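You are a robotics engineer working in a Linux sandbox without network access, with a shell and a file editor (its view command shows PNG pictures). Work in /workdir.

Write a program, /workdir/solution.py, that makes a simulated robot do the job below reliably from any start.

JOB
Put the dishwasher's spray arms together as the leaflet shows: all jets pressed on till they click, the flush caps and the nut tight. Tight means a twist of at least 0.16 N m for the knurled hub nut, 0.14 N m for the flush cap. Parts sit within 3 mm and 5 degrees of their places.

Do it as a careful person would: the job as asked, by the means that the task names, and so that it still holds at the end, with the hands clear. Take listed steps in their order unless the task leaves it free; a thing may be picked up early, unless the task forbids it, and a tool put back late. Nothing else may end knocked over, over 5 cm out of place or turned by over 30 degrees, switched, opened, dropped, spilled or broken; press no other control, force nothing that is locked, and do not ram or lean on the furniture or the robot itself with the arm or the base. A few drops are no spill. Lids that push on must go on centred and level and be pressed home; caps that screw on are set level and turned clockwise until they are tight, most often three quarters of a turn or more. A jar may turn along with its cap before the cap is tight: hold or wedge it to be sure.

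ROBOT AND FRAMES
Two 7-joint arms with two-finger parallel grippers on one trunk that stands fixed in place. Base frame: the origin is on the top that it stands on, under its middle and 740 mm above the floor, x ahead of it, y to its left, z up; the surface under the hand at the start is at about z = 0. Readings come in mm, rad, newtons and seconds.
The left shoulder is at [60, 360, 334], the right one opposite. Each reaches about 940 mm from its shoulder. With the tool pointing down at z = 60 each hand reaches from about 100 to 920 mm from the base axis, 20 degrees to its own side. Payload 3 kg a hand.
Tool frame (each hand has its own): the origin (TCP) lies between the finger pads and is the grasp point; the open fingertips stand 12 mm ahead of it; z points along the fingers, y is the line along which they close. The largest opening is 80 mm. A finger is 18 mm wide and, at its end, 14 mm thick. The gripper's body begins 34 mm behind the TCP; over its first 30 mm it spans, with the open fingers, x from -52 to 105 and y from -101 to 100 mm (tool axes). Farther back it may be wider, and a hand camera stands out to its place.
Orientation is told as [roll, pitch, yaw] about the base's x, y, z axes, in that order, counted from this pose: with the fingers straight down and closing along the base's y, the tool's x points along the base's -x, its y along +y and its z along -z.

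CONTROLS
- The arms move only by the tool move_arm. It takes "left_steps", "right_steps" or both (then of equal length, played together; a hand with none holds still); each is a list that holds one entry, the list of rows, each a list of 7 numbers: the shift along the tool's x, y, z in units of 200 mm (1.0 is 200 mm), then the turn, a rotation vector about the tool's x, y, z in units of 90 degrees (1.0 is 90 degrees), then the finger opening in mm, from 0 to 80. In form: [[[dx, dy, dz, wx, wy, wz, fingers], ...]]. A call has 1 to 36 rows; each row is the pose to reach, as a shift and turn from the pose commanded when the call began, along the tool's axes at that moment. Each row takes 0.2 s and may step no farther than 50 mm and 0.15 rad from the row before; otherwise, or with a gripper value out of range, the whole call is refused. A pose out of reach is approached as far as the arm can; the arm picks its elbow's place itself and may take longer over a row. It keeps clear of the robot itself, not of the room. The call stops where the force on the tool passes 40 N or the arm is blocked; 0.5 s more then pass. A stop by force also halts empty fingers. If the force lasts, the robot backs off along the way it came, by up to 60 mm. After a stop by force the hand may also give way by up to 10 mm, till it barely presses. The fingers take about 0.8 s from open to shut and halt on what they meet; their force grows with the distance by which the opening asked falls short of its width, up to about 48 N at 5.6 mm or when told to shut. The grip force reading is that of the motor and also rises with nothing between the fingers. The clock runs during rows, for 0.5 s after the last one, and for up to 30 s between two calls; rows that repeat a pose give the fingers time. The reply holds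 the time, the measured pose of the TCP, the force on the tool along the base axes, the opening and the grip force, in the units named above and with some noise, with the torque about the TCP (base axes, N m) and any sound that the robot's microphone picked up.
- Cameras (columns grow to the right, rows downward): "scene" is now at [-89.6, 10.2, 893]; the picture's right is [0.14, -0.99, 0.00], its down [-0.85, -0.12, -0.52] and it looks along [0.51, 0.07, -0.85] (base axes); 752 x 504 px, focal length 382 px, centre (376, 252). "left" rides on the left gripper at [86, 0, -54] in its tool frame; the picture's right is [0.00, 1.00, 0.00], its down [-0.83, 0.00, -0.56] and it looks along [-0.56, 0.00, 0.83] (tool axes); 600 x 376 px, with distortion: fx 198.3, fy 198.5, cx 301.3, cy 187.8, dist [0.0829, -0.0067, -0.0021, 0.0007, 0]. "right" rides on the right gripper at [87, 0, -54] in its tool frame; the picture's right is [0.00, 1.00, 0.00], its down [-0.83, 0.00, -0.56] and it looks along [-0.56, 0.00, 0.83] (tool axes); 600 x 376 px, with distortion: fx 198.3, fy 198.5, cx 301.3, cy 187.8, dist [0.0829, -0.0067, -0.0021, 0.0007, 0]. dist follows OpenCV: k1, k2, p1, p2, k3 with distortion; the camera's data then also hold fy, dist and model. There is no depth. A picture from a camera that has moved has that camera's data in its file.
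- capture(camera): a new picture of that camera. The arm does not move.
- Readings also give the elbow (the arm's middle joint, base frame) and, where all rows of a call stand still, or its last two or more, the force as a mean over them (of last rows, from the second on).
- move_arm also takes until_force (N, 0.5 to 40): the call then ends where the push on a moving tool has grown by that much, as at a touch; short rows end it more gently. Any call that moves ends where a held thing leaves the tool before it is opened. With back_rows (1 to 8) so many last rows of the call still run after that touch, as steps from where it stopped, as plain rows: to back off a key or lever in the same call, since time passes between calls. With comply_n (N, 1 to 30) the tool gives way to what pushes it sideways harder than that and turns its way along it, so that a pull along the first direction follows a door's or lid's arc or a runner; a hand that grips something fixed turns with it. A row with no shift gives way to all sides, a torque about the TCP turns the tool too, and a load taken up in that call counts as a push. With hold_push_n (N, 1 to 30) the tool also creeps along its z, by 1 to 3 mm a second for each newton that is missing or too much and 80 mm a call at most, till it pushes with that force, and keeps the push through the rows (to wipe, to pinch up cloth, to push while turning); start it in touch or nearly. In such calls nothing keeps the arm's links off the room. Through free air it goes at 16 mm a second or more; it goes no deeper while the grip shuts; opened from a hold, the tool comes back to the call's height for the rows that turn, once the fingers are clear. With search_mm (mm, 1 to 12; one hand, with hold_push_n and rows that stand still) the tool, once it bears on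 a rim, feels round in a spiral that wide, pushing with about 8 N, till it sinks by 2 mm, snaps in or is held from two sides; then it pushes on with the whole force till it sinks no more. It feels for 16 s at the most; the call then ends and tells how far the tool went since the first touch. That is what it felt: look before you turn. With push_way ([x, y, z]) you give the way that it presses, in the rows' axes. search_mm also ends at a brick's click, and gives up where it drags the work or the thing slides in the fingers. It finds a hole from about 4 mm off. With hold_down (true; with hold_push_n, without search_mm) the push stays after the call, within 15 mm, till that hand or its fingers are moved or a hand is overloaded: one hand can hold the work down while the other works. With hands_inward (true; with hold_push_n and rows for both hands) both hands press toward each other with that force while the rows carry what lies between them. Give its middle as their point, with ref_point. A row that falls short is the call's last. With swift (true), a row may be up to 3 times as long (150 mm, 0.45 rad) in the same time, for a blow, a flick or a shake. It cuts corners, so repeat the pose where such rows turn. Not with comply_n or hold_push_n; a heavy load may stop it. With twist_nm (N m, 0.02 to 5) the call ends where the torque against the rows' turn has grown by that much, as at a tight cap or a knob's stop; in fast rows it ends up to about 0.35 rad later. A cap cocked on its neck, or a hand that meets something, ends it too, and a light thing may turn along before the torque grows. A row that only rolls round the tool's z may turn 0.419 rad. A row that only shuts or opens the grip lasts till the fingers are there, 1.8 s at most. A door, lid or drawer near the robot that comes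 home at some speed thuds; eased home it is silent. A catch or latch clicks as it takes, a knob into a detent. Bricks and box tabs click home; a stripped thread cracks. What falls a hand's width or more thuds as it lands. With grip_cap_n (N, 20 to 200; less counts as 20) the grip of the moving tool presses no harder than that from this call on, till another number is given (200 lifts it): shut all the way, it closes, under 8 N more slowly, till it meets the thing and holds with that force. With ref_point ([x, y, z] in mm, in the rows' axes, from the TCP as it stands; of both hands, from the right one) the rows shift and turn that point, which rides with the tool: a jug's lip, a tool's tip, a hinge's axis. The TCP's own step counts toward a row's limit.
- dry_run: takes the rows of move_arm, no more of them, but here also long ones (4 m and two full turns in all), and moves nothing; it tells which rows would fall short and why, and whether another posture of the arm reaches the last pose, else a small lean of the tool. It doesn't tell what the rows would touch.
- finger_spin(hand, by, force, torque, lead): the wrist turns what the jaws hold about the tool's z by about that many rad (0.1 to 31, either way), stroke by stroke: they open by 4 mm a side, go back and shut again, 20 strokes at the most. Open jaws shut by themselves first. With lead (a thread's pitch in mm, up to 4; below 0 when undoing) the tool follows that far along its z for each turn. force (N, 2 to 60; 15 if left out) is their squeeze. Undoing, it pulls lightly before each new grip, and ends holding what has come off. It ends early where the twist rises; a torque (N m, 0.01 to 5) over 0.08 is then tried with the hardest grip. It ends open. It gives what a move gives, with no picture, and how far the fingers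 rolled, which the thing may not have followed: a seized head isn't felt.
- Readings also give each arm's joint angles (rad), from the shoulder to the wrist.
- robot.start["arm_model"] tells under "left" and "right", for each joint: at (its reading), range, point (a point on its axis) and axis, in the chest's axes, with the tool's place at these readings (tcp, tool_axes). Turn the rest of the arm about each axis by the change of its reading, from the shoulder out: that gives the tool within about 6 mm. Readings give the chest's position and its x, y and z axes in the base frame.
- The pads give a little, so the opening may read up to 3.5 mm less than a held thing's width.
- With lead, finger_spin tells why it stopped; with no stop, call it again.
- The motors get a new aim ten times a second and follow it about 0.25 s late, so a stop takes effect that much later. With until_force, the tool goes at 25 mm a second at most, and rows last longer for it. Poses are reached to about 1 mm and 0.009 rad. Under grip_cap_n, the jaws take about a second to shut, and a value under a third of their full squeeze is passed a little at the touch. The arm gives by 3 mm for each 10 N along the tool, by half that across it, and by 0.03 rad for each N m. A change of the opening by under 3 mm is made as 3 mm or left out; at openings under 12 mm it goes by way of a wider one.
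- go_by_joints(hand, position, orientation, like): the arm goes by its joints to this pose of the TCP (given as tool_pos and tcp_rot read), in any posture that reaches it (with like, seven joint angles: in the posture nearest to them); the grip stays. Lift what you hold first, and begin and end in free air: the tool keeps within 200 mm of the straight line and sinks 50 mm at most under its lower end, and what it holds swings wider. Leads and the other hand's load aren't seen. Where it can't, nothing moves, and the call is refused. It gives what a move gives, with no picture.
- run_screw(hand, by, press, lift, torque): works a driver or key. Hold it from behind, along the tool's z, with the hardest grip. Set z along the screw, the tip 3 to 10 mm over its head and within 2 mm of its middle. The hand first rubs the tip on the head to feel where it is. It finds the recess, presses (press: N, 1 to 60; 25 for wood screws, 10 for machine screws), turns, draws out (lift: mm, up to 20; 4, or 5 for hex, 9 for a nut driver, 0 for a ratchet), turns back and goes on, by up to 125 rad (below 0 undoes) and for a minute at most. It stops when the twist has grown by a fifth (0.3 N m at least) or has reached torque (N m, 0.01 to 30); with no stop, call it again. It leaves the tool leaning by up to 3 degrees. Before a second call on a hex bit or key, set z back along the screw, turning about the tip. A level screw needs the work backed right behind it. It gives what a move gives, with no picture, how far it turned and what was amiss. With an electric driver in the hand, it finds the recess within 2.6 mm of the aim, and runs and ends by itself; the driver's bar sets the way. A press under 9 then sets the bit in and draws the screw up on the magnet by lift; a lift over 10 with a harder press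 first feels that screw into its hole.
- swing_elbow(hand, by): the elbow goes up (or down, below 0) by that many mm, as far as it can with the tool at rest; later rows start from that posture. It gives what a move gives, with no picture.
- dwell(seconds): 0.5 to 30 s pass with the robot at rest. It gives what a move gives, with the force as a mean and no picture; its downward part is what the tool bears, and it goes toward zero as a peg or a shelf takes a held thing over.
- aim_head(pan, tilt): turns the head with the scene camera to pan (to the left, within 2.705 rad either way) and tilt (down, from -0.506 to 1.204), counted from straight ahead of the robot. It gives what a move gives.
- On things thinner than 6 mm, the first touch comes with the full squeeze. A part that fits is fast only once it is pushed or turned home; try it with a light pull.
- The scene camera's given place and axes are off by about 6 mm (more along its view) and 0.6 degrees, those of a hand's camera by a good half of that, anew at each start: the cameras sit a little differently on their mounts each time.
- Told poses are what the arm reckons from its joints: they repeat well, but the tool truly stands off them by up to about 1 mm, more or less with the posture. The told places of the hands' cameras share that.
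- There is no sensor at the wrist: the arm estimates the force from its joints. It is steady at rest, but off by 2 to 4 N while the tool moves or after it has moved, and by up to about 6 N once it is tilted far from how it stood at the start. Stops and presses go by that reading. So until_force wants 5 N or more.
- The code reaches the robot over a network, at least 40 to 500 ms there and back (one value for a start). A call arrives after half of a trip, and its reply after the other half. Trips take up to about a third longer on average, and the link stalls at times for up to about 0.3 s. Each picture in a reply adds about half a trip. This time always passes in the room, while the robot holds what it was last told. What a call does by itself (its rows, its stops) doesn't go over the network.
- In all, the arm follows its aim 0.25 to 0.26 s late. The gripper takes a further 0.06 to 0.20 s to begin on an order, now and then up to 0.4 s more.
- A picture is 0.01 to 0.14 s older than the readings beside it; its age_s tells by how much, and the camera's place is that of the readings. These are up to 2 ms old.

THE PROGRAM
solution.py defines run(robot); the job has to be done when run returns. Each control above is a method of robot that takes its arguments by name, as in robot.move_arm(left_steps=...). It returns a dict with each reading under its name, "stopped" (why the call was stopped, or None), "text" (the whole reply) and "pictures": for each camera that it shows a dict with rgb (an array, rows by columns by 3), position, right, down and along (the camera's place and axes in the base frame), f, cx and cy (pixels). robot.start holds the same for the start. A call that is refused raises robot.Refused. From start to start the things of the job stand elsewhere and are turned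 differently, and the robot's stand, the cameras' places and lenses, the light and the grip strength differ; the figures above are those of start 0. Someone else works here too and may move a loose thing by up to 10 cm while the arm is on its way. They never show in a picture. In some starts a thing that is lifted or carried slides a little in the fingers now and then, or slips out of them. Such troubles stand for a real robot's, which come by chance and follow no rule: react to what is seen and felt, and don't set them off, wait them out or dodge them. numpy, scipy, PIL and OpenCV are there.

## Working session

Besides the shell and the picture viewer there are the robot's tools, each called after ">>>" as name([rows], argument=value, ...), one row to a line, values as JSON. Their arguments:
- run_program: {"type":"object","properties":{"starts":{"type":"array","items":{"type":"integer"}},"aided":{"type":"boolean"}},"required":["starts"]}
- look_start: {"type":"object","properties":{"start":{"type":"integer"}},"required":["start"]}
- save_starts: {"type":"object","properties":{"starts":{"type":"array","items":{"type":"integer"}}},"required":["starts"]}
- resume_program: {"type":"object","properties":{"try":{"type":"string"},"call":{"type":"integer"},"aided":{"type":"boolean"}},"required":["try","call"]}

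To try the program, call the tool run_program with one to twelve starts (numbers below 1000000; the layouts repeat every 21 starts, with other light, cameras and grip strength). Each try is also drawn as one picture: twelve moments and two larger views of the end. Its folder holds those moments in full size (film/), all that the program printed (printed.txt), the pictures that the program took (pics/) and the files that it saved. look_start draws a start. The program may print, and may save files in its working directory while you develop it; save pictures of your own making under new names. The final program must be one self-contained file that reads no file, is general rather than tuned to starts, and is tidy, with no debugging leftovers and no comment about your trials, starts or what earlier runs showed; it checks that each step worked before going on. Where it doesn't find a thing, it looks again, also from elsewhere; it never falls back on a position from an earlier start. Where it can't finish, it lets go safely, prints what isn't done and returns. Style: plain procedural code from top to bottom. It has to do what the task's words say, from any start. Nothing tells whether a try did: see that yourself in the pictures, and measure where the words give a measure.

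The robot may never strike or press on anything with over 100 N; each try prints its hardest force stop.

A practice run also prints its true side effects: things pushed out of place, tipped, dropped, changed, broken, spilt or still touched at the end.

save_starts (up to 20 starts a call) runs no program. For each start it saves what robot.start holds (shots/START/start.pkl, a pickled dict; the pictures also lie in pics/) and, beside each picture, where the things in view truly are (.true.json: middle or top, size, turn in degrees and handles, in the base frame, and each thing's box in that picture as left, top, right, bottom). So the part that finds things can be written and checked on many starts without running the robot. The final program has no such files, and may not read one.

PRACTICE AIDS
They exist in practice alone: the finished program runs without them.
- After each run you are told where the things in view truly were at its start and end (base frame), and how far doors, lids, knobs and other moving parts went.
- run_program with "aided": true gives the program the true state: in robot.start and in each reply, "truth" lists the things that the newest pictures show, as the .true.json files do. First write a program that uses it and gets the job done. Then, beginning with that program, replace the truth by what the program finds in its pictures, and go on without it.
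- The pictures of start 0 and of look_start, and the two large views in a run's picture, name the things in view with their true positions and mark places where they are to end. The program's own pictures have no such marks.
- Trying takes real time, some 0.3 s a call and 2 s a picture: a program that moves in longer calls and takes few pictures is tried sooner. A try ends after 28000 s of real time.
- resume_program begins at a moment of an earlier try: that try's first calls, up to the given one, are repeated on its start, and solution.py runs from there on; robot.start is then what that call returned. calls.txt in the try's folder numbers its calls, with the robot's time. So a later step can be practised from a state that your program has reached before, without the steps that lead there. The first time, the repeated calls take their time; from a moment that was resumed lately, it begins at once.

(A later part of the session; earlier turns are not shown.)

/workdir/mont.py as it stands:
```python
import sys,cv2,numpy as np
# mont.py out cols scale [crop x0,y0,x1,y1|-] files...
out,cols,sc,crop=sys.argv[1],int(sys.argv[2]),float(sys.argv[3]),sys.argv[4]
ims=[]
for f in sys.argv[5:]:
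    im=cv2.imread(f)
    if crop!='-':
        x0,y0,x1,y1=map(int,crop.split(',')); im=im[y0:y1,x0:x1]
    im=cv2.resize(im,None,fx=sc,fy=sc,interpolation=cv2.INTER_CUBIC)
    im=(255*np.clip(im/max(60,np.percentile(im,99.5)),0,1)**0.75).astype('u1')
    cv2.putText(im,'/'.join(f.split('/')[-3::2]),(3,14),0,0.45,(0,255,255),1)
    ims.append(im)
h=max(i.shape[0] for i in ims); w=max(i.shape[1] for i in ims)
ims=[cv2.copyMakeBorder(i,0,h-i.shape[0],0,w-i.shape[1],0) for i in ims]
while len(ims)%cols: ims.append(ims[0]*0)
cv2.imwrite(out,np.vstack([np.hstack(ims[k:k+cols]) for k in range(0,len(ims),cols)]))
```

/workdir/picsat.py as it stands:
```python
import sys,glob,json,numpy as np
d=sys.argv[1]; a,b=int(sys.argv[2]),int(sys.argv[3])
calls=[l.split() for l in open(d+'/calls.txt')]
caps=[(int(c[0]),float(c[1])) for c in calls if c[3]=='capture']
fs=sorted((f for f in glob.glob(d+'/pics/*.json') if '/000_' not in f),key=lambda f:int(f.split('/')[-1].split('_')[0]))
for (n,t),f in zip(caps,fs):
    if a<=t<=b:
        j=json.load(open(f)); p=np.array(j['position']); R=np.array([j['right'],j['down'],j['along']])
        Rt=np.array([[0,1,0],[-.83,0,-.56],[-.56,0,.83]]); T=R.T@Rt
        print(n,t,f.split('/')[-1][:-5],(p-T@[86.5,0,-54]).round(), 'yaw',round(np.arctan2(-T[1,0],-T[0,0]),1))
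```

>>> run_program(starts=[164,165,166,167,168,169,170,171,172,173,174,175], aided=false)

```text
start 164: the program ran to its end; ended at 1487 s after 1052 calls; force stops 0; side effects: none; picture: runs/053_start164/film.png
truly, at the start (base frame, mm): wash arm middle [492.0, 114.0, 34.0], turned -89.0 degrees; hub seal middle [344.0, -257.0, 14.0], turned -93.0 degrees; rinse arm middle [460.0, -186.0, 15.0], turned -93.0 degrees; bearing washer middle [398.0, -260.0, 14.0], turned -93.0 degrees; knurled hub nut middle [456.0, -263.0, 11.0], turned -93.0 degrees; blue wash jet middle [321.0, 536.0, 13.0], turned -92.0 degrees; blue wash jet middle [540.0, 455.0, 13.0], turned -126.0 degrees; blue wash jet middle [378.0, 533.0, 13.0], turned -92.0 degrees; blue wash jet middle [356.0, 374.0, 9.0], turned 176.0 degrees; blue wash jet middle [436.0, 531.0, 13.0], turned -92.0 degrees; blue wash jet middle [496.0, 452.0, 13.0], turned 80.0 degrees; flush cap middle [516.0, -267.0, 11.0], turned -93.0 degrees; flush cap middle [574.0, -270.0, 11.0], turned -93.0 degrees; red rinse jet middle [493.0, 529.0, 13.0], turned -92.0 degrees; white rinse jet middle [589.0, 260.0, 9.0], turned -91.0 degrees; white rinse jet middle [550.0, 527.0, 13.0], turned -92.0 degrees
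truly, at the end (base frame, mm): wash arm middle [492.0, 107.0, 34.0], turned -91.0 degrees; hub seal middle [492.0, 108.0, 30.0], turned -97.0 degrees; rinse arm middle [492.0, 107.0, 43.0], turned -91.0 degrees; bearing washer middle [492.0, 107.0, 50.0], turned -91.0 degrees; knurled hub nut middle [492.0, 107.0, 59.0], turned -101.0 degrees; blue wash jet middle [490.0, -5.0, 29.0], turned -105.0 degrees; blue wash jet middle [494.0, 219.0, 29.0], turned -127.0 degrees; blue wash jet middle [489.0, -47.0, 29.0], turned -101.0 degrees; blue wash jet middle [495.0, 261.0, 29.0], turned 172.0 degrees; blue wash jet middle [491.0, 37.0, 29.0], turned -95.0 degrees; blue wash jet middle [493.0, 177.0, 29.0], turned 78.0 degrees; flush cap middle [488.0, -101.0, 27.0], turned -105.0 degrees; flush cap middle [496.0, 315.0, 27.0], turned -106.0 degrees; red rinse jet middle [616.0, 105.0, 56.0], turned -93.0 degrees; white rinse jet middle [564.0, 106.0, 56.0], turned -91.0 degrees; white rinse jet middle [420.0, 108.0, 56.0], turned -92.0 degrees
The spray arms are assembled.

start 165: the program ran to its end; ended at 1239 s after 992 calls; force stops 0; side effects: none; picture: runs/053_start165/film.png
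truly, at the start (base frame, mm): wash arm middle [462.0, 121.0, 34.0], turned -95.0 degrees; hub seal middle [343.0, -269.0, 14.0], turned -91.0 degrees; rinse arm middle [456.0, -194.0, 15.0], turned -91.0 degrees; bearing washer middle [397.0, -270.0, 14.0], turned -91.0 degrees; knurled hub nut middle [455.0, -271.0, 11.0], turned -91.0 degrees; blue wash jet middle [353.0, 527.0, 13.0], turned -94.0 degrees; blue wash jet middle [467.0, 420.0, 13.0], turned 102.0 degrees; blue wash jet middle [410.0, 523.0, 13.0], turned -94.0 degrees; blue wash jet middle [341.0, 423.0, 13.0], turned -101.0 degrees; blue wash jet middle [467.0, 518.0, 13.0], turned -94.0 degrees; blue wash jet middle [563.0, 334.0, 9.0], turned 56.0 degrees; flush cap middle [515.0, -272.0, 11.0], turned -91.0 degrees; flush cap middle [573.0, -273.0, 11.0], turned -91.0 degrees; red rinse jet middle [525.0, 514.0, 13.0], turned -94.0 degrees; white rinse jet middle [392.0, 436.0, 13.0], turned -7.0 degrees; white rinse jet middle [582.0, 510.0, 13.0], turned -94.0 degrees
truly, at the end (base frame, mm): wash arm middle [461.0, 121.0, 34.0], turned -96.0 degrees; rinse arm middle [461.0, 122.0, 43.0], turned -96.0 degrees; bearing washer middle [461.0, 122.0, 50.0], turned -91.0 degrees; knurled hub nut middle [461.0, 121.0, 59.0], turned -91.0 degrees; blue wash jet middle [449.0, 10.0, 29.0], turned -96.0 degrees; blue wash jet middle [473.0, 233.0, 29.0], turned 101.0 degrees; blue wash jet middle [445.0, -32.0, 29.0], turned -96.0 degrees; blue wash jet middle [454.0, 52.0, 29.0], turned -102.0 degrees; blue wash jet middle [468.0, 191.0, 29.0], turned -96.0 degrees; blue wash jet middle [477.0, 274.0, 29.0], turned 56.0 degrees; flush cap middle [439.0, -86.0, 27.0], turned -92.0 degrees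; flush cap middle [483.0, 328.0, 27.0], turned -110.0 degrees; red rinse jet middle [338.0, 135.0, 56.0], turned -98.0 degrees; white rinse jet middle [390.0, 129.0, 56.0], turned -8.0 degrees; white rinse jet middle [533.0, 114.0, 56.0], turned -95.0 degrees; red rinse jet middle [585.0, 108.0, 56.0], turned 161.0 degrees
The spray arms are assembled.

start 166: the program ran to its end; ended at 1508 s after 1108 calls; force stops 4, the hardest at 42 N; side effects: none; picture: runs/053_start166/film.png
truly, at the start (base frame, mm): wash arm middle [425.0, -75.0, 34.0], turned -95.0 degrees; hub seal middle [359.0, -468.0, 14.0], turned -90.0 degrees; rinse arm middle [471.0, -391.0, 15.0], turned -90.0 degrees; bearing washer middle [413.0, -468.0, 14.0], turned -90.0 degrees; knurled hub nut middle [471.0, -468.0, 11.0], turned -90.0 degrees; blue wash jet middle [319.0, 359.0, 13.0], turned -93.0 degrees; blue wash jet middle [459.0, 255.0, 13.0], turned -105.0 degrees; blue wash jet middle [376.0, 355.0, 13.0], turned -93.0 degrees; blue wash jet middle [536.0, 255.0, 13.0], turned 96.0 degrees; blue wash jet middle [433.0, 352.0, 13.0], turned -93.0 degrees; blue wash jet middle [536.0, 123.0, 9.0], turned -89.0 degrees; flush cap middle [531.0, -468.0, 11.0], turned -90.0 degrees; flush cap middle [589.0, -468.0, 11.0], turned -90.0 degrees; red rinse jet middle [491.0, 349.0, 13.0], turned -93.0 degrees; white rinse jet middle [568.0, 75.0, 9.0], turned -143.0 degrees; white rinse jet middle [548.0, 345.0, 13.0], turned -93.0 degrees
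truly, at the end (base frame, mm): wash arm middle [423.0, -75.0, 34.0], turned -97.0 degrees; rinse arm middle [423.0, -75.0, 43.0], turned -97.0 degrees; bearing washer middle [423.0, -76.0, 50.0], turned -92.0 degrees; knurled hub nut middle [423.0, -75.0, 59.0], turned -91.0 degrees; blue wash jet middle [442.0, 78.0, 29.0], turned -94.0 degrees; blue wash jet middle [404.0, -228.0, 29.0], turned -106.0 degrees; blue wash jet middle [432.0, -6.0, 29.0], turned -94.0 degrees; blue wash jet middle [409.0, -186.0, 29.0], turned 94.0 degrees; blue wash jet middle [437.0, 36.0, 29.0], turned -100.0 degrees; blue wash jet middle [414.0, -145.0, 29.0], turned -90.0 degrees; flush cap middle [397.0, -282.0, 27.0], turned -92.0 degrees; flush cap middle [449.0, 131.0, 27.0], turned -91.0 degrees; red rinse jet middle [546.0, -91.0, 56.0], turned -94.0 degrees; white rinse jet middle [495.0, -84.0, 56.0], turned -143.0 degrees; white rinse jet middle [352.0, -66.0, 56.0], turned -93.0 degrees; red rinse jet middle [300.0, -60.0, 56.0], turned -140.0 degrees
press on the blue jet at 70 mm: the blue jet is no longer where it was seen
press on the red jet at 124 mm: the jet has not clicked
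press on the red jet at 124 mm: the jet has not clicked
The spray arms are assembled.

start 167: the program ran to its end; ended at 1301 s after 1032 calls; force stops 0; side effects: none; picture: runs/053_start167/film.png
truly, at the start (base frame, mm): wash arm middle [469.0, 126.0, 34.0], turned -86.0 degrees; hub seal middle [363.0, -264.0, 14.0], turned -91.0 degrees; rinse arm middle [477.0, -189.0, 15.0], turned -91.0 degrees; bearing washer middle [417.0, -265.0, 14.0], turned -91.0 degrees; knurled hub nut middle [475.0, -266.0, 11.0], turned -91.0 degrees; blue wash jet middle [325.0, 528.0, 13.0], turned -90.0 degrees; blue wash jet middle [493.0, 455.0, 13.0], turned -151.0 degrees; blue wash jet middle [382.0, 528.0, 13.0], turned -90.0 degrees; blue wash jet middle [575.0, 446.0, 13.0], turned 132.0 degrees; blue wash jet middle [440.0, 528.0, 13.0], turned -90.0 degrees; blue wash jet middle [340.0, 374.0, 9.0], turned 150.0 degrees; flush cap middle [535.0, -267.0, 11.0], turned -91.0 degrees; flush cap middle [593.0, -268.0, 11.0], turned -91.0 degrees; red rinse jet middle [497.0, 527.0, 13.0], turned -90.0 degrees; white rinse jet middle [581.0, 287.0, 9.0], turned 37.0 degrees; white rinse jet middle [555.0, 527.0, 13.0], turned -90.0 degrees
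truly, at the end (base frame, mm): wash arm middle [468.0, 128.0, 34.0], turned -86.0 degrees; rinse arm middle [467.0, 128.0, 43.0], turned -86.0 degrees; bearing washer middle [467.0, 128.0, 50.0], turned -90.0 degrees; knurled hub nut middle [468.0, 128.0, 59.0], turned -91.0 degrees; blue wash jet middle [475.0, 16.0, 29.0], turned -90.0 degrees; blue wash jet middle [463.0, 197.0, 29.0], turned -151.0 degrees; blue wash jet middle [478.0, -26.0, 29.0], turned -91.0 degrees; blue wash jet middle [460.0, 239.0, 29.0], turned 132.0 degrees; blue wash jet middle [473.0, 58.0, 29.0], turned -89.0 degrees; blue wash jet middle [457.0, 281.0, 29.0], turned 150.0 degrees; flush cap middle [482.0, -80.0, 27.0], turned -91.0 degrees; flush cap middle [453.0, 335.0, 27.0], turned -92.0 degrees; red rinse jet middle [343.0, 118.0, 56.0], turned -90.0 degrees; white rinse jet middle [539.0, 133.0, 56.0], turned 37.0 degrees; white rinse jet middle [395.0, 122.0, 56.0], turned -90.0 degrees; red rinse jet middle [591.0, 137.0, 56.0], turned 132.0 degrees
truly, parts that move: salad spinner lid turns from 0 (shut) to 105 (open) degrees: -0 at the start, -0 to -0 on the way, -0 at the end; salad spinner basket turns from 0 (shut) to 360 (open) degrees: -0 at the start, -0 to -0 on the way, -0 at the end
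The spray arms are assembled.

start 168: the program ran to its end; ended at 1405 s after 1063 calls; force stops 0; side effects: none; picture: runs/053_start168/film.png
truly, at the start (base frame, mm): wash arm middle [482.0, 114.0, 34.0], turned -88.0 degrees; hub seal middle [365.0, -265.0, 14.0], turned -89.0 degrees; rinse arm middle [476.0, -186.0, 15.0], turned -89.0 degrees; bearing washer middle [419.0, -264.0, 14.0], turned -89.0 degrees; knurled hub nut middle [477.0, -263.0, 11.0], turned -89.0 degrees; blue wash jet middle [338.0, 523.0, 13.0], turned -88.0 degrees; blue wash jet middle [350.0, 369.0, 9.0], turned 54.0 degrees; blue wash jet middle [396.0, 525.0, 13.0], turned -88.0 degrees; blue wash jet middle [502.0, 450.0, 13.0], turned 107.0 degrees; blue wash jet middle [453.0, 527.0, 13.0], turned -88.0 degrees; blue wash jet middle [519.0, 371.0, 9.0], turned -4.0 degrees; flush cap middle [537.0, -263.0, 11.0], turned -89.0 degrees; flush cap middle [595.0, -262.0, 11.0], turned -89.0 degrees; red rinse jet middle [510.0, 529.0, 13.0], turned -88.0 degrees; white rinse jet middle [584.0, 314.0, 9.0], turned 49.0 degrees; white rinse jet middle [568.0, 531.0, 13.0], turned -88.0 degrees
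truly, at the end (base frame, mm): wash arm middle [483.0, 111.0, 34.0], turned -87.0 degrees; rinse arm middle [483.0, 111.0, 43.0], turned -87.0 degrees; bearing washer middle [483.0, 111.0, 50.0], turned -87.0 degrees; knurled hub nut middle [483.0, 111.0, 59.0], turned -89.0 degrees; blue wash jet middle [489.0, -1.0, 29.0], turned -87.0 degrees; blue wash jet middle [475.0, 265.0, 29.0], turned 55.0 degrees; blue wash jet middle [491.0, -43.0, 29.0], turned -87.0 degrees; blue wash jet middle [479.0, 181.0, 29.0], turned 108.0 degrees; blue wash jet middle [486.0, 41.0, 29.0], turned -87.0 degrees; blue wash jet middle [477.0, 223.0, 29.0], turned -4.0 degrees; flush cap middle [493.0, -97.0, 27.0], turned -89.0 degrees; flush cap middle [472.0, 319.0, 27.0], turned -86.0 degrees; red rinse jet middle [359.0, 105.0, 56.0], turned -88.0 degrees; white rinse jet middle [555.0, 115.0, 56.0], turned 50.0 degrees; white rinse jet middle [411.0, 108.0, 56.0], turned -88.0 degrees; red rinse jet middle [607.0, 118.0, 56.0], turned 53.0 degrees
truly, parts that move: salad spinner lid turns from 0 (shut) to 105 (open) degrees: -0 at the start, -0 to -0 on the way, -0 at the end
The spray arms are assembled.

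start 169: the program ran to its end; ended at 1541 s after 1116 calls; force stops 0; side effects: none; picture: runs/053_start169/film.png
truly, at the start (base frame, mm): wash arm middle [452.0, 33.0, 34.0], turned 89.0 degrees; hub seal middle [376.0, -363.0, 14.0], turned -88.0 degrees; rinse arm middle [485.0, -281.0, 15.0], turned -88.0 degrees; bearing washer middle [430.0, -361.0, 14.0], turned -88.0 degrees; knurled hub nut middle [488.0, -358.0, 11.0], turned -88.0 degrees; blue wash jet middle [325.0, 410.0, 13.0], turned -90.0 degrees; blue wash jet middle [551.0, 155.0, 9.0], turned -118.0 degrees; blue wash jet middle [383.0, 410.0, 13.0], turned -90.0 degrees; blue wash jet middle [549.0, 225.0, 9.0], turned 117.0 degrees; blue wash jet middle [440.0, 410.0, 13.0], turned -90.0 degrees; blue wash jet middle [414.0, 303.0, 13.0], turned 108.0 degrees; flush cap middle [548.0, -356.0, 11.0], turned -88.0 degrees; flush cap middle [606.0, -353.0, 11.0], turned -88.0 degrees; red rinse jet middle [498.0, 410.0, 13.0], turned -90.0 degrees; white rinse jet middle [555.0, 410.0, 13.0], turned -90.0 degrees; red rinse jet middle [482.0, 314.0, 13.0], turned 39.0 degrees
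truly, at the end (base frame, mm): wash arm middle [448.0, 32.0, 34.0], turned 88.0 degrees; rinse arm middle [448.0, 32.0, 43.0], turned -91.0 degrees; bearing washer middle [448.0, 32.0, 50.0], turned -91.0 degrees; knurled hub nut middle [448.0, 32.0, 59.0], turned -84.0 degrees; blue wash jet middle [453.0, 186.0, 29.0], turned -90.0 degrees; blue wash jet middle [445.0, -80.0, 29.0], turned -118.0 degrees; blue wash jet middle [444.0, -122.0, 29.0], turned -115.0 degrees; blue wash jet middle [446.0, -38.0, 29.0], turned 117.0 degrees; blue wash jet middle [451.0, 102.0, 29.0], turned -90.0 degrees; blue wash jet middle [452.0, 144.0, 29.0], turned 113.0 degrees; flush cap middle [442.0, -176.0, 27.0], turned -88.0 degrees; flush cap middle [455.0, 240.0, 27.0], turned -87.0 degrees; red rinse jet middle [324.0, 35.0, 56.0], turned -90.0 degrees; white rinse jet middle [376.0, 34.0, 56.0], turned -7.0 degrees; white rinse jet middle [520.0, 31.0, 56.0], turned -90.0 degrees; red rinse jet middle [572.0, 29.0, 56.0], turned 40.0 degrees
press on the blue jet at -154 mm: the blue jet slipped out of the fingers
put on the left flush cap: the flush cap is no longer where it was seen
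put on the hub nut: the hub nut slipped out of the fingers
The spray arms are assembled.

start 170: the program ran to its end; ended at 1298 s after 1010 calls; force stops 0; side effects: none; picture: runs/053_start170/film.png
truly, at the start (base frame, mm): wash arm middle [437.0, 16.0, 34.0], turned -90.0 degrees; hub seal middle [338.0, -355.0, 14.0], turned -91.0 degrees; rinse arm middle [452.0, -280.0, 15.0], turned -91.0 degrees; bearing washer middle [392.0, -356.0, 14.0], turned -91.0 degrees; knurled hub nut middle [450.0, -357.0, 11.0], turned -91.0 degrees; blue wash jet middle [336.0, 392.0, 13.0], turned -83.0 degrees; blue wash jet middle [357.0, 333.0, 13.0], turned 51.0 degrees; blue wash jet middle [393.0, 399.0, 13.0], turned -83.0 degrees; blue wash jet middle [537.0, 172.0, 9.0], turned -120.0 degrees; blue wash jet middle [450.0, 405.0, 13.0], turned -83.0 degrees; blue wash jet middle [516.0, 236.0, 9.0], turned 33.0 degrees; flush cap middle [510.0, -359.0, 11.0], turned -91.0 degrees; flush cap middle [568.0, -360.0, 11.0], turned -91.0 degrees; red rinse jet middle [508.0, 412.0, 13.0], turned -83.0 degrees; white rinse jet middle [464.0, 348.0, 13.0], turned 44.0 degrees; white rinse jet middle [565.0, 419.0, 13.0], turned -83.0 degrees
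truly, at the end (base frame, mm): wash arm middle [433.0, 18.0, 34.0], turned -89.0 degrees; rinse arm middle [433.0, 19.0, 43.0], turned -89.0 degrees; bearing washer middle [433.0, 19.0, 50.0], turned -91.0 degrees; knurled hub nut middle [433.0, 18.0, 59.0], turned -91.0 degrees; blue wash jet middle [434.0, -94.0, 29.0], turned -82.0 degrees; blue wash jet middle [434.0, -52.0, 29.0], turned 52.0 degrees; blue wash jet middle [435.0, -136.0, 29.0], turned -82.0 degrees; blue wash jet middle [432.0, 172.0, 29.0], turned -119.0 degrees; blue wash jet middle [433.0, 88.0, 29.0], turned -82.0 degrees; blue wash jet middle [432.0, 130.0, 29.0], turned 32.0 degrees; flush cap middle [435.0, -190.0, 27.0], turned -105.0 degrees; flush cap middle [431.0, 226.0, 27.0], turned -92.0 degrees; red rinse jet middle [309.0, 17.0, 56.0], turned -83.0 degrees; white rinse jet middle [361.0, 17.0, 56.0], turned 44.0 degrees; white rinse jet middle [505.0, 20.0, 56.0], turned -83.0 degrees; red rinse jet middle [557.0, 20.0, 56.0], turned 113.0 degrees
The spray arms are assembled.

start 171: the program ran to its end; ended at 1628 s after 1020 calls; force stops 0; side effects: none; picture: runs/053_start171/film.png
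truly, at the start (base frame, mm): wash arm middle [485.0, 133.0, 34.0], turned -92.0 degrees; hub seal middle [352.0, -257.0, 14.0], turned -93.0 degrees; rinse arm middle [468.0, -187.0, 15.0], turned -93.0 degrees; bearing washer middle [406.0, -260.0, 14.0], turned -93.0 degrees; knurled hub nut middle [464.0, -264.0, 11.0], turned -93.0 degrees; blue wash jet middle [333.0, 501.0, 13.0], turned -86.0 degrees; blue wash jet middle [562.0, 286.0, 9.0], turned -88.0 degrees; blue wash jet middle [391.0, 504.0, 13.0], turned -86.0 degrees; blue wash jet middle [540.0, 406.0, 13.0], turned -59.0 degrees; blue wash jet middle [448.0, 508.0, 13.0], turned -86.0 degrees; blue wash jet middle [344.0, 434.0, 13.0], turned -108.0 degrees; flush cap middle [524.0, -267.0, 11.0], turned -93.0 degrees; flush cap middle [581.0, -271.0, 11.0], turned -93.0 degrees; red rinse jet middle [506.0, 511.0, 13.0], turned -86.0 degrees; white rinse jet middle [581.0, 338.0, 9.0], turned -94.0 degrees; white rinse jet middle [563.0, 515.0, 13.0], turned -86.0 degrees
truly, at the end (base frame, mm): wash arm middle [486.0, 132.0, 34.0], turned -92.0 degrees; rinse arm middle [486.0, 132.0, 43.0], turned -92.0 degrees; bearing washer middle [486.0, 132.0, 50.0], turned -104.0 degrees; knurled hub nut middle [486.0, 132.0, 59.0], turned -93.0 degrees; blue wash jet middle [489.0, 202.0, 29.0], turned -86.0 degrees; blue wash jet middle [491.0, 286.0, 29.0], turned -87.0 degrees; blue wash jet middle [481.0, -22.0, 29.0], turned -85.0 degrees; blue wash jet middle [490.0, 244.0, 29.0], turned -65.0 degrees; blue wash jet middle [483.0, 20.0, 29.0], turned -86.0 degrees; blue wash jet middle [484.0, 62.0, 29.0], turned -120.0 degrees; flush cap middle [480.0, -76.0, 27.0], turned -94.0 degrees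; flush cap middle [493.0, 340.0, 27.0], turned -94.0 degrees; red rinse jet middle [610.0, 129.0, 56.0], turned -89.0 degrees; white rinse jet middle [558.0, 130.0, 56.0], turned -94.0 degrees; white rinse jet middle [414.0, 134.0, 56.0], turned -88.0 degrees; red rinse jet middle [362.0, 136.0, 56.0], turned -171.0 degrees
truly, parts that move: salad spinner lid turns from 0 (shut) to 105 (open) degrees: -0 at the start, -0 to -0 on the way, -0 at the end; salad spinner basket turns from 0 (shut) to 360 (open) degrees: -0 at the start, -0 to -0 on the way, -0 at the end
The spray arms are assembled.

start 172: the program ran to its end; ended at 1440 s after 971 calls; force stops 1, the hardest at 40 N; side effects: none; picture: runs/053_start172/film.png
truly, at the start (base frame, mm): wash arm middle [420.0, 18.0, 34.0], turned -95.0 degrees; hub seal middle [328.0, -360.0, 14.0], turned -90.0 degrees; rinse arm middle [440.0, -283.0, 15.0], turned -90.0 degrees; bearing washer middle [382.0, -360.0, 14.0], turned -90.0 degrees; knurled hub nut middle [440.0, -360.0, 11.0], turned -90.0 degrees; blue wash jet middle [325.0, 410.0, 13.0], turned -90.0 degrees; blue wash jet middle [565.0, 217.0, 9.0], turned 13.0 degrees; blue wash jet middle [383.0, 410.0, 13.0], turned -90.0 degrees; blue wash jet middle [440.0, 317.0, 13.0], turned -81.0 degrees; blue wash jet middle [440.0, 410.0, 13.0], turned -90.0 degrees; blue wash jet middle [516.0, 241.0, 9.0], turned -167.0 degrees; flush cap middle [500.0, -360.0, 11.0], turned -90.0 degrees; flush cap middle [558.0, -360.0, 11.0], turned -90.0 degrees; red rinse jet middle [498.0, 410.0, 13.0], turned -90.0 degrees; white rinse jet middle [490.0, 313.0, 13.0], turned 22.0 degrees; white rinse jet middle [555.0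, 410.0, 13.0], turned -90.0 degrees
truly, at the end (base frame, mm): wash arm middle [419.0, 20.0, 34.0], turned -96.0 degrees; rinse arm middle [419.0, 19.0, 43.0], turned -96.0 degrees; bearing washer middle [419.0, 19.0, 50.0], turned -90.0 degrees; knurled hub nut middle [419.0, 20.0, 59.0], turned -90.0 degrees; blue wash jet middle [408.0, -92.0, 29.0], turned -91.0 degrees; blue wash jet middle [435.0, 173.0, 29.0], turned 12.0 degrees; blue wash jet middle [403.0, -134.0, 29.0], turned -90.0 degrees; blue wash jet middle [426.0, 89.0, 29.0], turned -82.0 degrees; blue wash jet middle [412.0, -50.0, 29.0], turned -91.0 degrees; blue wash jet middle [431.0, 131.0, 29.0], turned -167.0 degrees; flush cap middle [441.0, 226.0, 27.0], turned -91.0 degrees; flush cap middle [398.0, -187.0, 27.0], turned -91.0 degrees; red rinse jet middle [542.0, 6.0, 56.0], turned -90.0 degrees; white rinse jet middle [347.0, 27.0, 56.0], turned 23.0 degrees; white rinse jet middle [490.0, 11.0, 56.0], turned -90.0 degrees; red rinse jet middle [296.0, 33.0, 56.0], turned -49.0 degrees
The spray arms are assembled.

start 173: the program ran to its end; ended at 1428 s after 1007 calls; force stops 0; side effects: none; picture: runs/053_start173/film.png
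truly, at the start (base frame, mm): wash arm middle [436.0, 43.0, 34.0], turned -91.0 degrees; hub seal middle [356.0, -371.0, 14.0], turned -86.0 degrees; rinse arm middle [463.0, -286.0, 15.0], turned -86.0 degrees; bearing washer middle [410.0, -367.0, 14.0], turned -86.0 degrees; knurled hub nut middle [468.0, -363.0, 11.0], turned -86.0 degrees; blue wash jet middle [327.0, 416.0, 13.0], turned -90.0 degrees; blue wash jet middle [326.0, 333.0, 13.0], turned 78.0 degrees; blue wash jet middle [385.0, 416.0, 13.0], turned -90.0 degrees; blue wash jet middle [422.0, 351.0, 13.0], turned -66.0 degrees; blue wash jet middle [442.0, 417.0, 13.0], turned -90.0 degrees; blue wash jet middle [550.0, 203.0, 9.0], turned 49.0 degrees; flush cap middle [528.0, -359.0, 11.0], turned -86.0 degrees; flush cap middle [586.0, -355.0, 11.0], turned -86.0 degrees; red rinse jet middle [500.0, 417.0, 13.0], turned -90.0 degrees; white rinse jet middle [566.0, 326.0, 13.0], turned -30.0 degrees; white rinse jet middle [557.0, 418.0, 13.0], turned -90.0 degrees
truly, at the end (base frame, mm): wash arm middle [437.0, 41.0, 34.0], turned -90.0 degrees; rinse arm middle [437.0, 42.0, 43.0], turned -89.0 degrees; bearing washer middle [437.0, 42.0, 50.0], turned -85.0 degrees; knurled hub nut middle [437.0, 41.0, 59.0], turned -85.0 degrees; blue wash jet middle [436.0, 111.0, 29.0], turned -88.0 degrees; blue wash jet middle [436.0, 153.0, 29.0], turned 81.0 degrees; blue wash jet middle [437.0, -28.0, 29.0], turned -87.0 degrees; blue wash jet middle [438.0, -112.0, 29.0], turned -64.0 degrees; blue wash jet middle [438.0, -70.0, 29.0], turned -87.0 degrees; blue wash jet middle [436.0, 195.0, 29.0], turned 49.0 degrees; flush cap middle [438.0, -166.0, 27.0], turned -73.0 degrees;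 flush cap middle [435.0, 249.0, 27.0], turned -79.0 degrees; red rinse jet middle [561.0, 43.0, 56.0], turned -72.0 degrees; white rinse jet middle [509.0, 43.0, 56.0], turned -29.0 degrees; white rinse jet middle [365.0, 41.0, 56.0], turned -74.0 degrees; red rinse jet middle [313.0, 40.0, 56.0], turned -133.0 degrees
The spray arms are assembled.

start 174: the program ran to its end; ended at 1336 s after 1012 calls; force stops 0; side effects: none; picture: runs/053_start174/film.png
truly, at the start (base frame, mm): wash arm middle [447.0, 107.0, 34.0], turned -86.0 degrees; hub seal middle [328.0, -260.0, 14.0], turned -90.0 degrees; rinse arm middle [440.0, -183.0, 15.0], turned -90.0 degrees; bearing washer middle [382.0, -260.0, 14.0], turned -90.0 degrees; knurled hub nut middle [440.0, -260.0, 11.0], turned -90.0 degrees; blue wash jet middle [334.0, 534.0, 13.0], turned -85.0 degrees; blue wash jet middle [324.0, 378.0, 9.0], turned -85.0 degrees; blue wash jet middle [392.0, 538.0, 13.0], turned -85.0 degrees; blue wash jet middle [540.0, 255.0, 9.0], turned 21.0 degrees; blue wash jet middle [449.0, 543.0, 13.0], turned -85.0 degrees; blue wash jet middle [597.0, 451.0, 13.0], turned 84.0 degrees; flush cap middle [500.0, -260.0, 11.0], turned -90.0 degrees; flush cap middle [558.0, -260.0, 11.0], turned -90.0 degrees; red rinse jet middle [506.0, 547.0, 13.0], turned -85.0 degrees; white rinse jet middle [401.0, 440.0, 13.0], turned -172.0 degrees; white rinse jet middle [564.0, 552.0, 13.0], turned -85.0 degrees
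truly, at the end (base frame, mm): wash arm middle [447.0, 107.0, 34.0], turned -86.0 degrees; rinse arm middle [447.0, 107.0, 43.0], turned -87.0 degrees; bearing washer middle [447.0, 107.0, 50.0], turned -88.0 degrees; knurled hub nut middle [447.0, 107.0, 59.0], turned -90.0 degrees; blue wash jet middle [455.0, -5.0, 29.0], turned -83.0 degrees; blue wash jet middle [442.0, 177.0, 29.0], turned -84.0 degrees; blue wash jet middle [457.0, -47.0, 29.0], turned -85.0 degrees; blue wash jet middle [436.0, 261.0, 29.0], turned 22.0 degrees; blue wash jet middle [452.0, 37.0, 29.0], turned -84.0 degrees; blue wash jet middle [439.0, 219.0, 29.0], turned 84.0 degrees; flush cap middle [461.0, -101.0, 27.0], turned -88.0 degrees; flush cap middle [433.0, 314.0, 27.0], turned -89.0 degrees; red rinse jet middle [571.0, 114.0, 56.0], turned -85.0 degrees; white rinse jet middle [375.0, 103.0, 56.0], turned -172.0 degrees; white rinse jet middle [519.0, 111.0, 56.0], turned -81.0 degrees; red rinse jet middle [324.0, 100.0, 56.0], turned -23.0 degrees
truly, parts that move: burger press plunger slides from 0 (shut) to 85 (open) mm: -0 at the start, -0 to -0 on the way, -0 at the end; salad spinner lid turns from 0 (shut) to 105 (open) degrees: -0 at the start, -0 to -0 on the way, -0 at the end
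The spray arms are assembled.

start 175: the program ran to its end; ended at 1510 s after 1137 calls; force stops 1, the hardest at 40 N; side effects: none; picture: runs/053_start175/film.png
truly, at the start (base frame, mm): wash arm middle [476.0, 122.0, 34.0], turned 89.0 degrees; hub seal middle [328.0, -260.0, 14.0], turned -90.0 degrees; rinse arm middle [440.0, -183.0, 15.0], turned -90.0 degrees; bearing washer middle [382.0, -260.0, 14.0], turned -90.0 degrees; knurled hub nut middle [440.0, -260.0, 11.0], turned -90.0 degrees; blue wash jet middle [325.0, 510.0, 13.0], turned -90.0 degrees; blue wash jet middle [324.0, 365.0, 9.0], turned 174.0 degrees; blue wash jet middle [383.0, 510.0, 13.0], turned -90.0 degrees; blue wash jet middle [397.0, 449.0, 13.0], turned -83.0 degrees; blue wash jet middle [440.0, 510.0, 13.0], turned -90.0 degrees; blue wash jet middle [564.0, 288.0, 9.0], turned 78.0 degrees; flush cap middle [500.0, -260.0, 11.0], turned -90.0 degrees; flush cap middle [558.0, -260.0, 11.0], turned -90.0 degrees; red rinse jet middle [498.0, 510.0, 13.0], turned -90.0 degrees; white rinse jet middle [529.0, 451.0, 13.0], turned -31.0 degrees; white rinse jet middle [555.0, 510.0, 13.0], turned -90.0 degrees
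truly, at the end (base frame, mm): wash arm middle [476.0, 125.0, 34.0], turned 88.0 degrees; rinse arm middle [476.0, 125.0, 43.0], turned 88.0 degrees; bearing washer middle [476.0, 125.0, 50.0], turned -93.0 degrees; knurled hub nut middle [476.0, 125.0, 59.0], turned -92.0 degrees; blue wash jet middle [473.0, 13.0, 29.0], turned -72.0 degrees; blue wash jet middle [478.0, 195.0, 29.0], turned -98.0 degrees; blue wash jet middle [472.0, -29.0, 29.0], turned -89.0 degrees; blue wash jet middle [474.0, 55.0, 29.0], turned -81.0 degrees; blue wash jet middle [480.0, 237.0, 29.0], turned -91.0 degrees; blue wash jet middle [481.0, 279.0, 29.0], turned 78.0 degrees; flush cap middle [470.0, -83.0, 27.0], turned -102.0 degrees; flush cap middle [482.0, 333.0, 27.0], turned -102.0 degrees; red rinse jet middle [600.0, 120.0, 56.0], turned -91.0 degrees; white rinse jet middle [404.0, 128.0, 56.0], turned -28.0 degrees; white rinse jet middle [548.0, 122.0, 56.0], turned -90.0 degrees; red rinse jet middle [352.0, 130.0, 56.0], turned -162.0 degrees
press on the blue jet at -154 mm: the blue jet is no longer where it was seen
press on the blue jet at 70 mm: the grip missed the blue jet
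put on the rinse arm: the rinse arm slipped out of the fingers
The spray arms are assembled.
```

```bash
cd /workdir && cmp solution.py final_v53.py && cmp solution.py runs/053_start164/solution.py && echo "solution.py is the tested file"; for d in runs/053_*; do echo "$d: $(tr '\n' '|' < $d/printed.txt | cut -c1-260)"; done; ls runs/053_start164/film
```

```text
solution.py is the tested file
runs/053_start164: The spray arms are assembled.|
runs/053_start165: The spray arms are assembled.|
runs/053_start166: press on the blue jet at 70 mm: the blue jet is no longer where it was seen|press on the red jet at 124 mm: the jet has not clicked|press on the red jet at 124 mm: the jet has not clicked|The spray arms are assembled.|
runs/053_start167: The spray arms are assembled.|
runs/053_start168: The spray arms are assembled.|
runs/053_start169: press on the blue jet at -154 mm: the blue jet slipped out of the fingers|put on the left flush cap: the flush cap is no longer where it was seen|put on the hub nut: the hub nut slipped out of the fingers|The spray arms are assembled.|
runs/053_start170: The spray arms are assembled.|
runs/053_start171: The spray arms are assembled.|
runs/053_start172: The spray arms are assembled.|
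runs/053_start173: The spray arms are assembled.|
runs/053_start174: The spray arms are assembled.|
runs/053_start175: press on the blue jet at -154 mm: the blue jet is no longer where it was seen|press on the blue jet at 70 mm: the grip missed the blue jet|put on the rinse arm: the rinse arm slipped out of the fingers|The spray arms are assembled.|
00_0s.png
01_49s.png
02_99s.png
03_138s.png
04_224s.png
05_344s.png
06_533s.png
07_693s.png
08_859s.png
09_1005s.png
10_1240s.png
11_1487s.png
```

View /workdir/runs/053_start164/film.png

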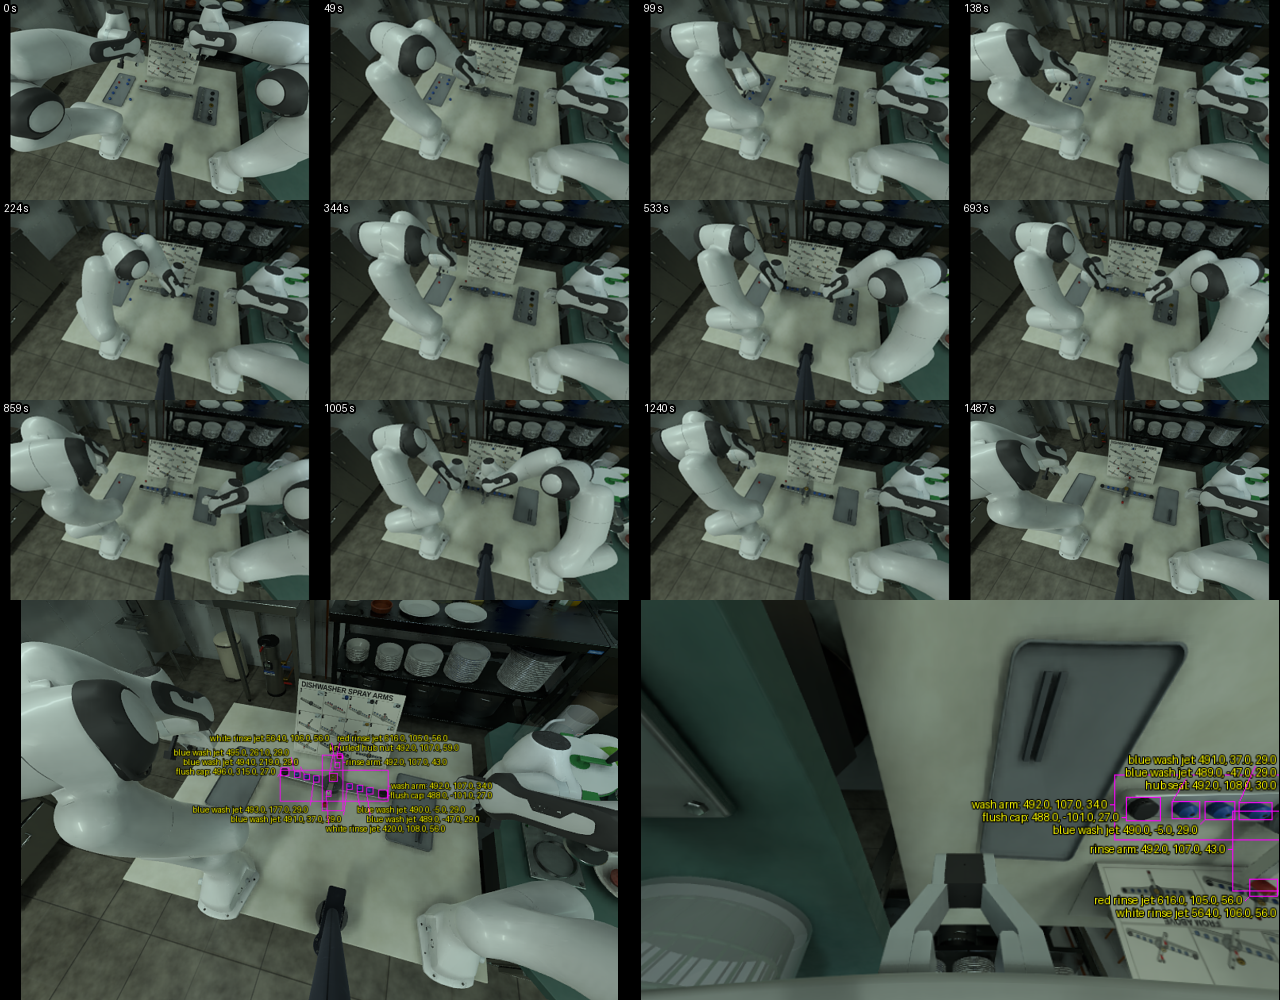

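View /workdir/runs/053_start166/film.png

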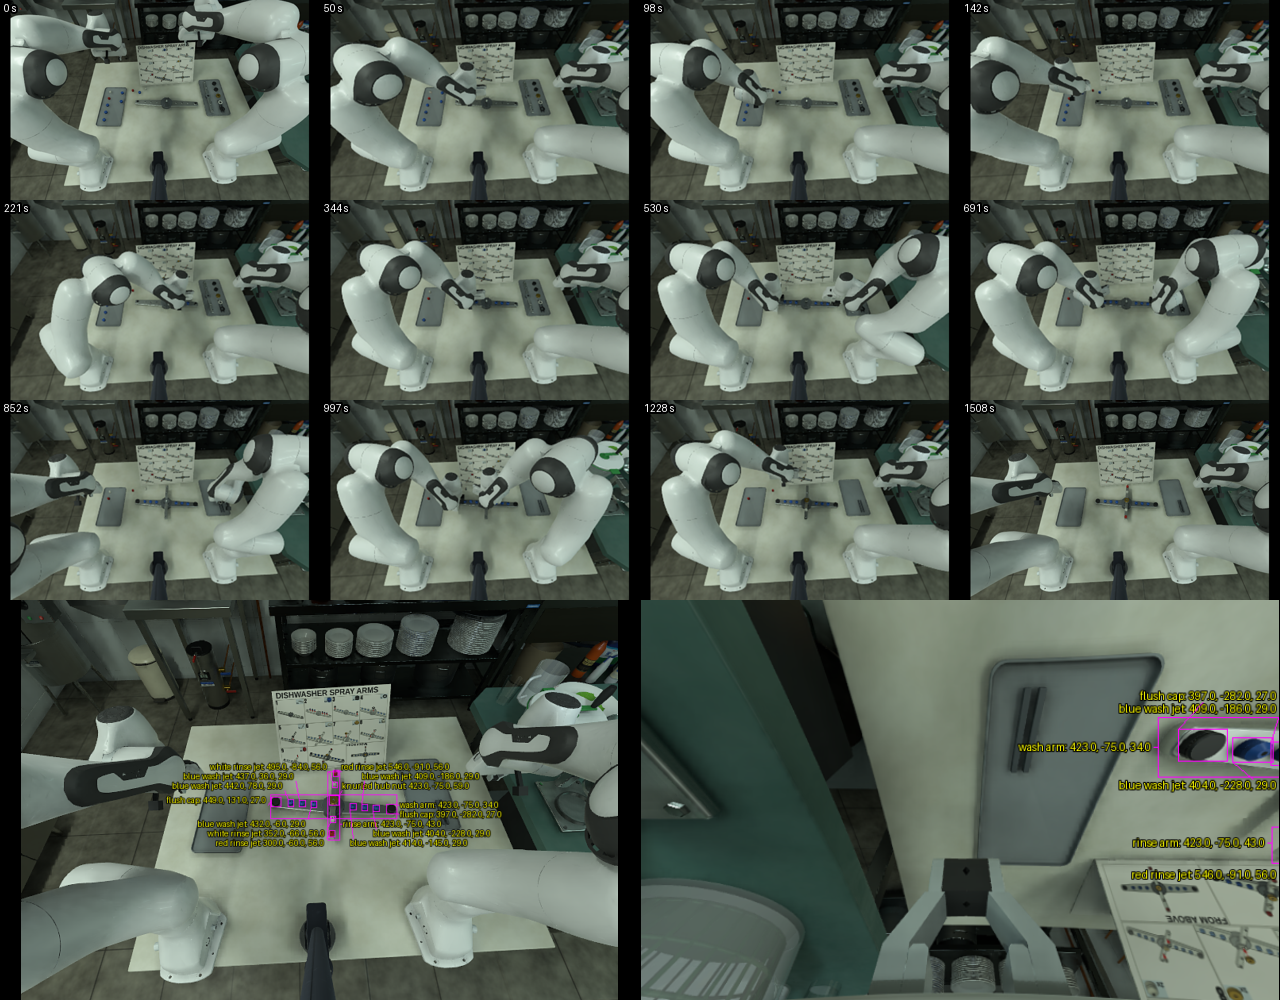

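```bash
cd /workdir && python picsat.py runs/053_start164 1440 1500; python picsat.py runs/053_start166 1230 1510; a=$(ls runs/053_start164/pics/*_left.png | sort -t/ -k4 -n | tail -2); b=$(ls runs/053_start166/pics/*_left.png | sort -t/ -k4 -n | tail -2); python mont.py /tmp/m.png 2 1.3 - $a $b; grep -h "press .*left" runs/04[0-5]_*/dbg.txt 2>/dev/null | grep -c True;  grep -h "press .*left" runs/04[0-5]_*/dbg.txt 2>/dev/null | grep False | cut -c1-200 | head
```

```text
1021 1443.2 1085_left [493. 106. 108.] yaw -0.0
1024 1446.4 1088_left [369. 110. 124.] yaw -0.0
1034 1462.2 1099_left [367. 108.  75.] yaw -0.0
1047 1478.3 1112_left [492. 107. 110.] yaw -0.0
1050 1481.6 1115_left [369. 109. 124.] yaw -0.0
904 1231.1 966_left [424. -74. 109.] yaw 0.0
907 1233.8 969_left [495. -82. 124.] yaw 0.0
915 1247.4 977_left [495. -82.  73.] yaw 0.0
932 1265.3 994_left [423. -74. 109.] yaw 0.0
935 1268.2 997_left [494. -83. 124.] yaw -0.0
939 1273.3 1001_left [422. -74. 109.] yaw -0.0
942 1276.5 1004_left [546. -89. 124.] yaw -0.0
945 1281.1 1007_left [400. 264. 129.] yaw -0.0
948 1283.7 1010_left [400. 205. 129.] yaw -0.0
951 1287.1 1013_left [490. 353.  94.] yaw 0.0
954 1291.8 1016_left [490. 352.  41.] yaw -0.0
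960 1301.7 1023_left [425. -73. 106.] yaw -0.0
963 1304.9 1026_left [546. -88. 124.] yaw 0.0
969 1316.0 1032_left [546. -88.  73.] yaw -0.0
999 1355.8 1062_left [421. -73. 110.] yaw -0.0
1002 1359.7 1065_left [546. -91. 124.] yaw -0.0
1023 1393.5 1087_left [425. -74. 107.] yaw 0.0
1026 1397.5 1090_left [546. -91. 124.] yaw 0.0
1044 1421.8 1108_left [424. -73. 109.] yaw -0.0
1047 1425.0 1111_left [546. -91. 124.] yaw -0.0
1051 1430.6 1115_left [424. -74. 110.] yaw -0.0
1054 1433.8 1118_left [301. -58. 124.] yaw -0.0
1057 1438.4 1122_left [489. 353. 129.] yaw -0.0
1060 1441.0 1125_left [530. 425. 128.] yaw 0.0
1063 1444.8 1128_left [531. 266. 129.] yaw 0.0
1066 1447.7 1131_left [530. 204. 129.] yaw -0.0
1069 1450.2 1134_left [558. 177.  94.] yaw -0.0
1076 1458.4 1141_left [558. 177.  37.] yaw 0.0
1082 1467.0 1147_left [424. -73. 109.] yaw -0.0
1085 1470.2 1150_left [301. -59. 124.] yaw -0.0
1091 1483.4 1156_left [301. -58.  73.] yaw 0.0
1103 1498.7 1168_left [423. -74. 109.] yaw 0.0
1106 1501.8 1171_left [300. -58. 123.] yaw -0.0
204
```

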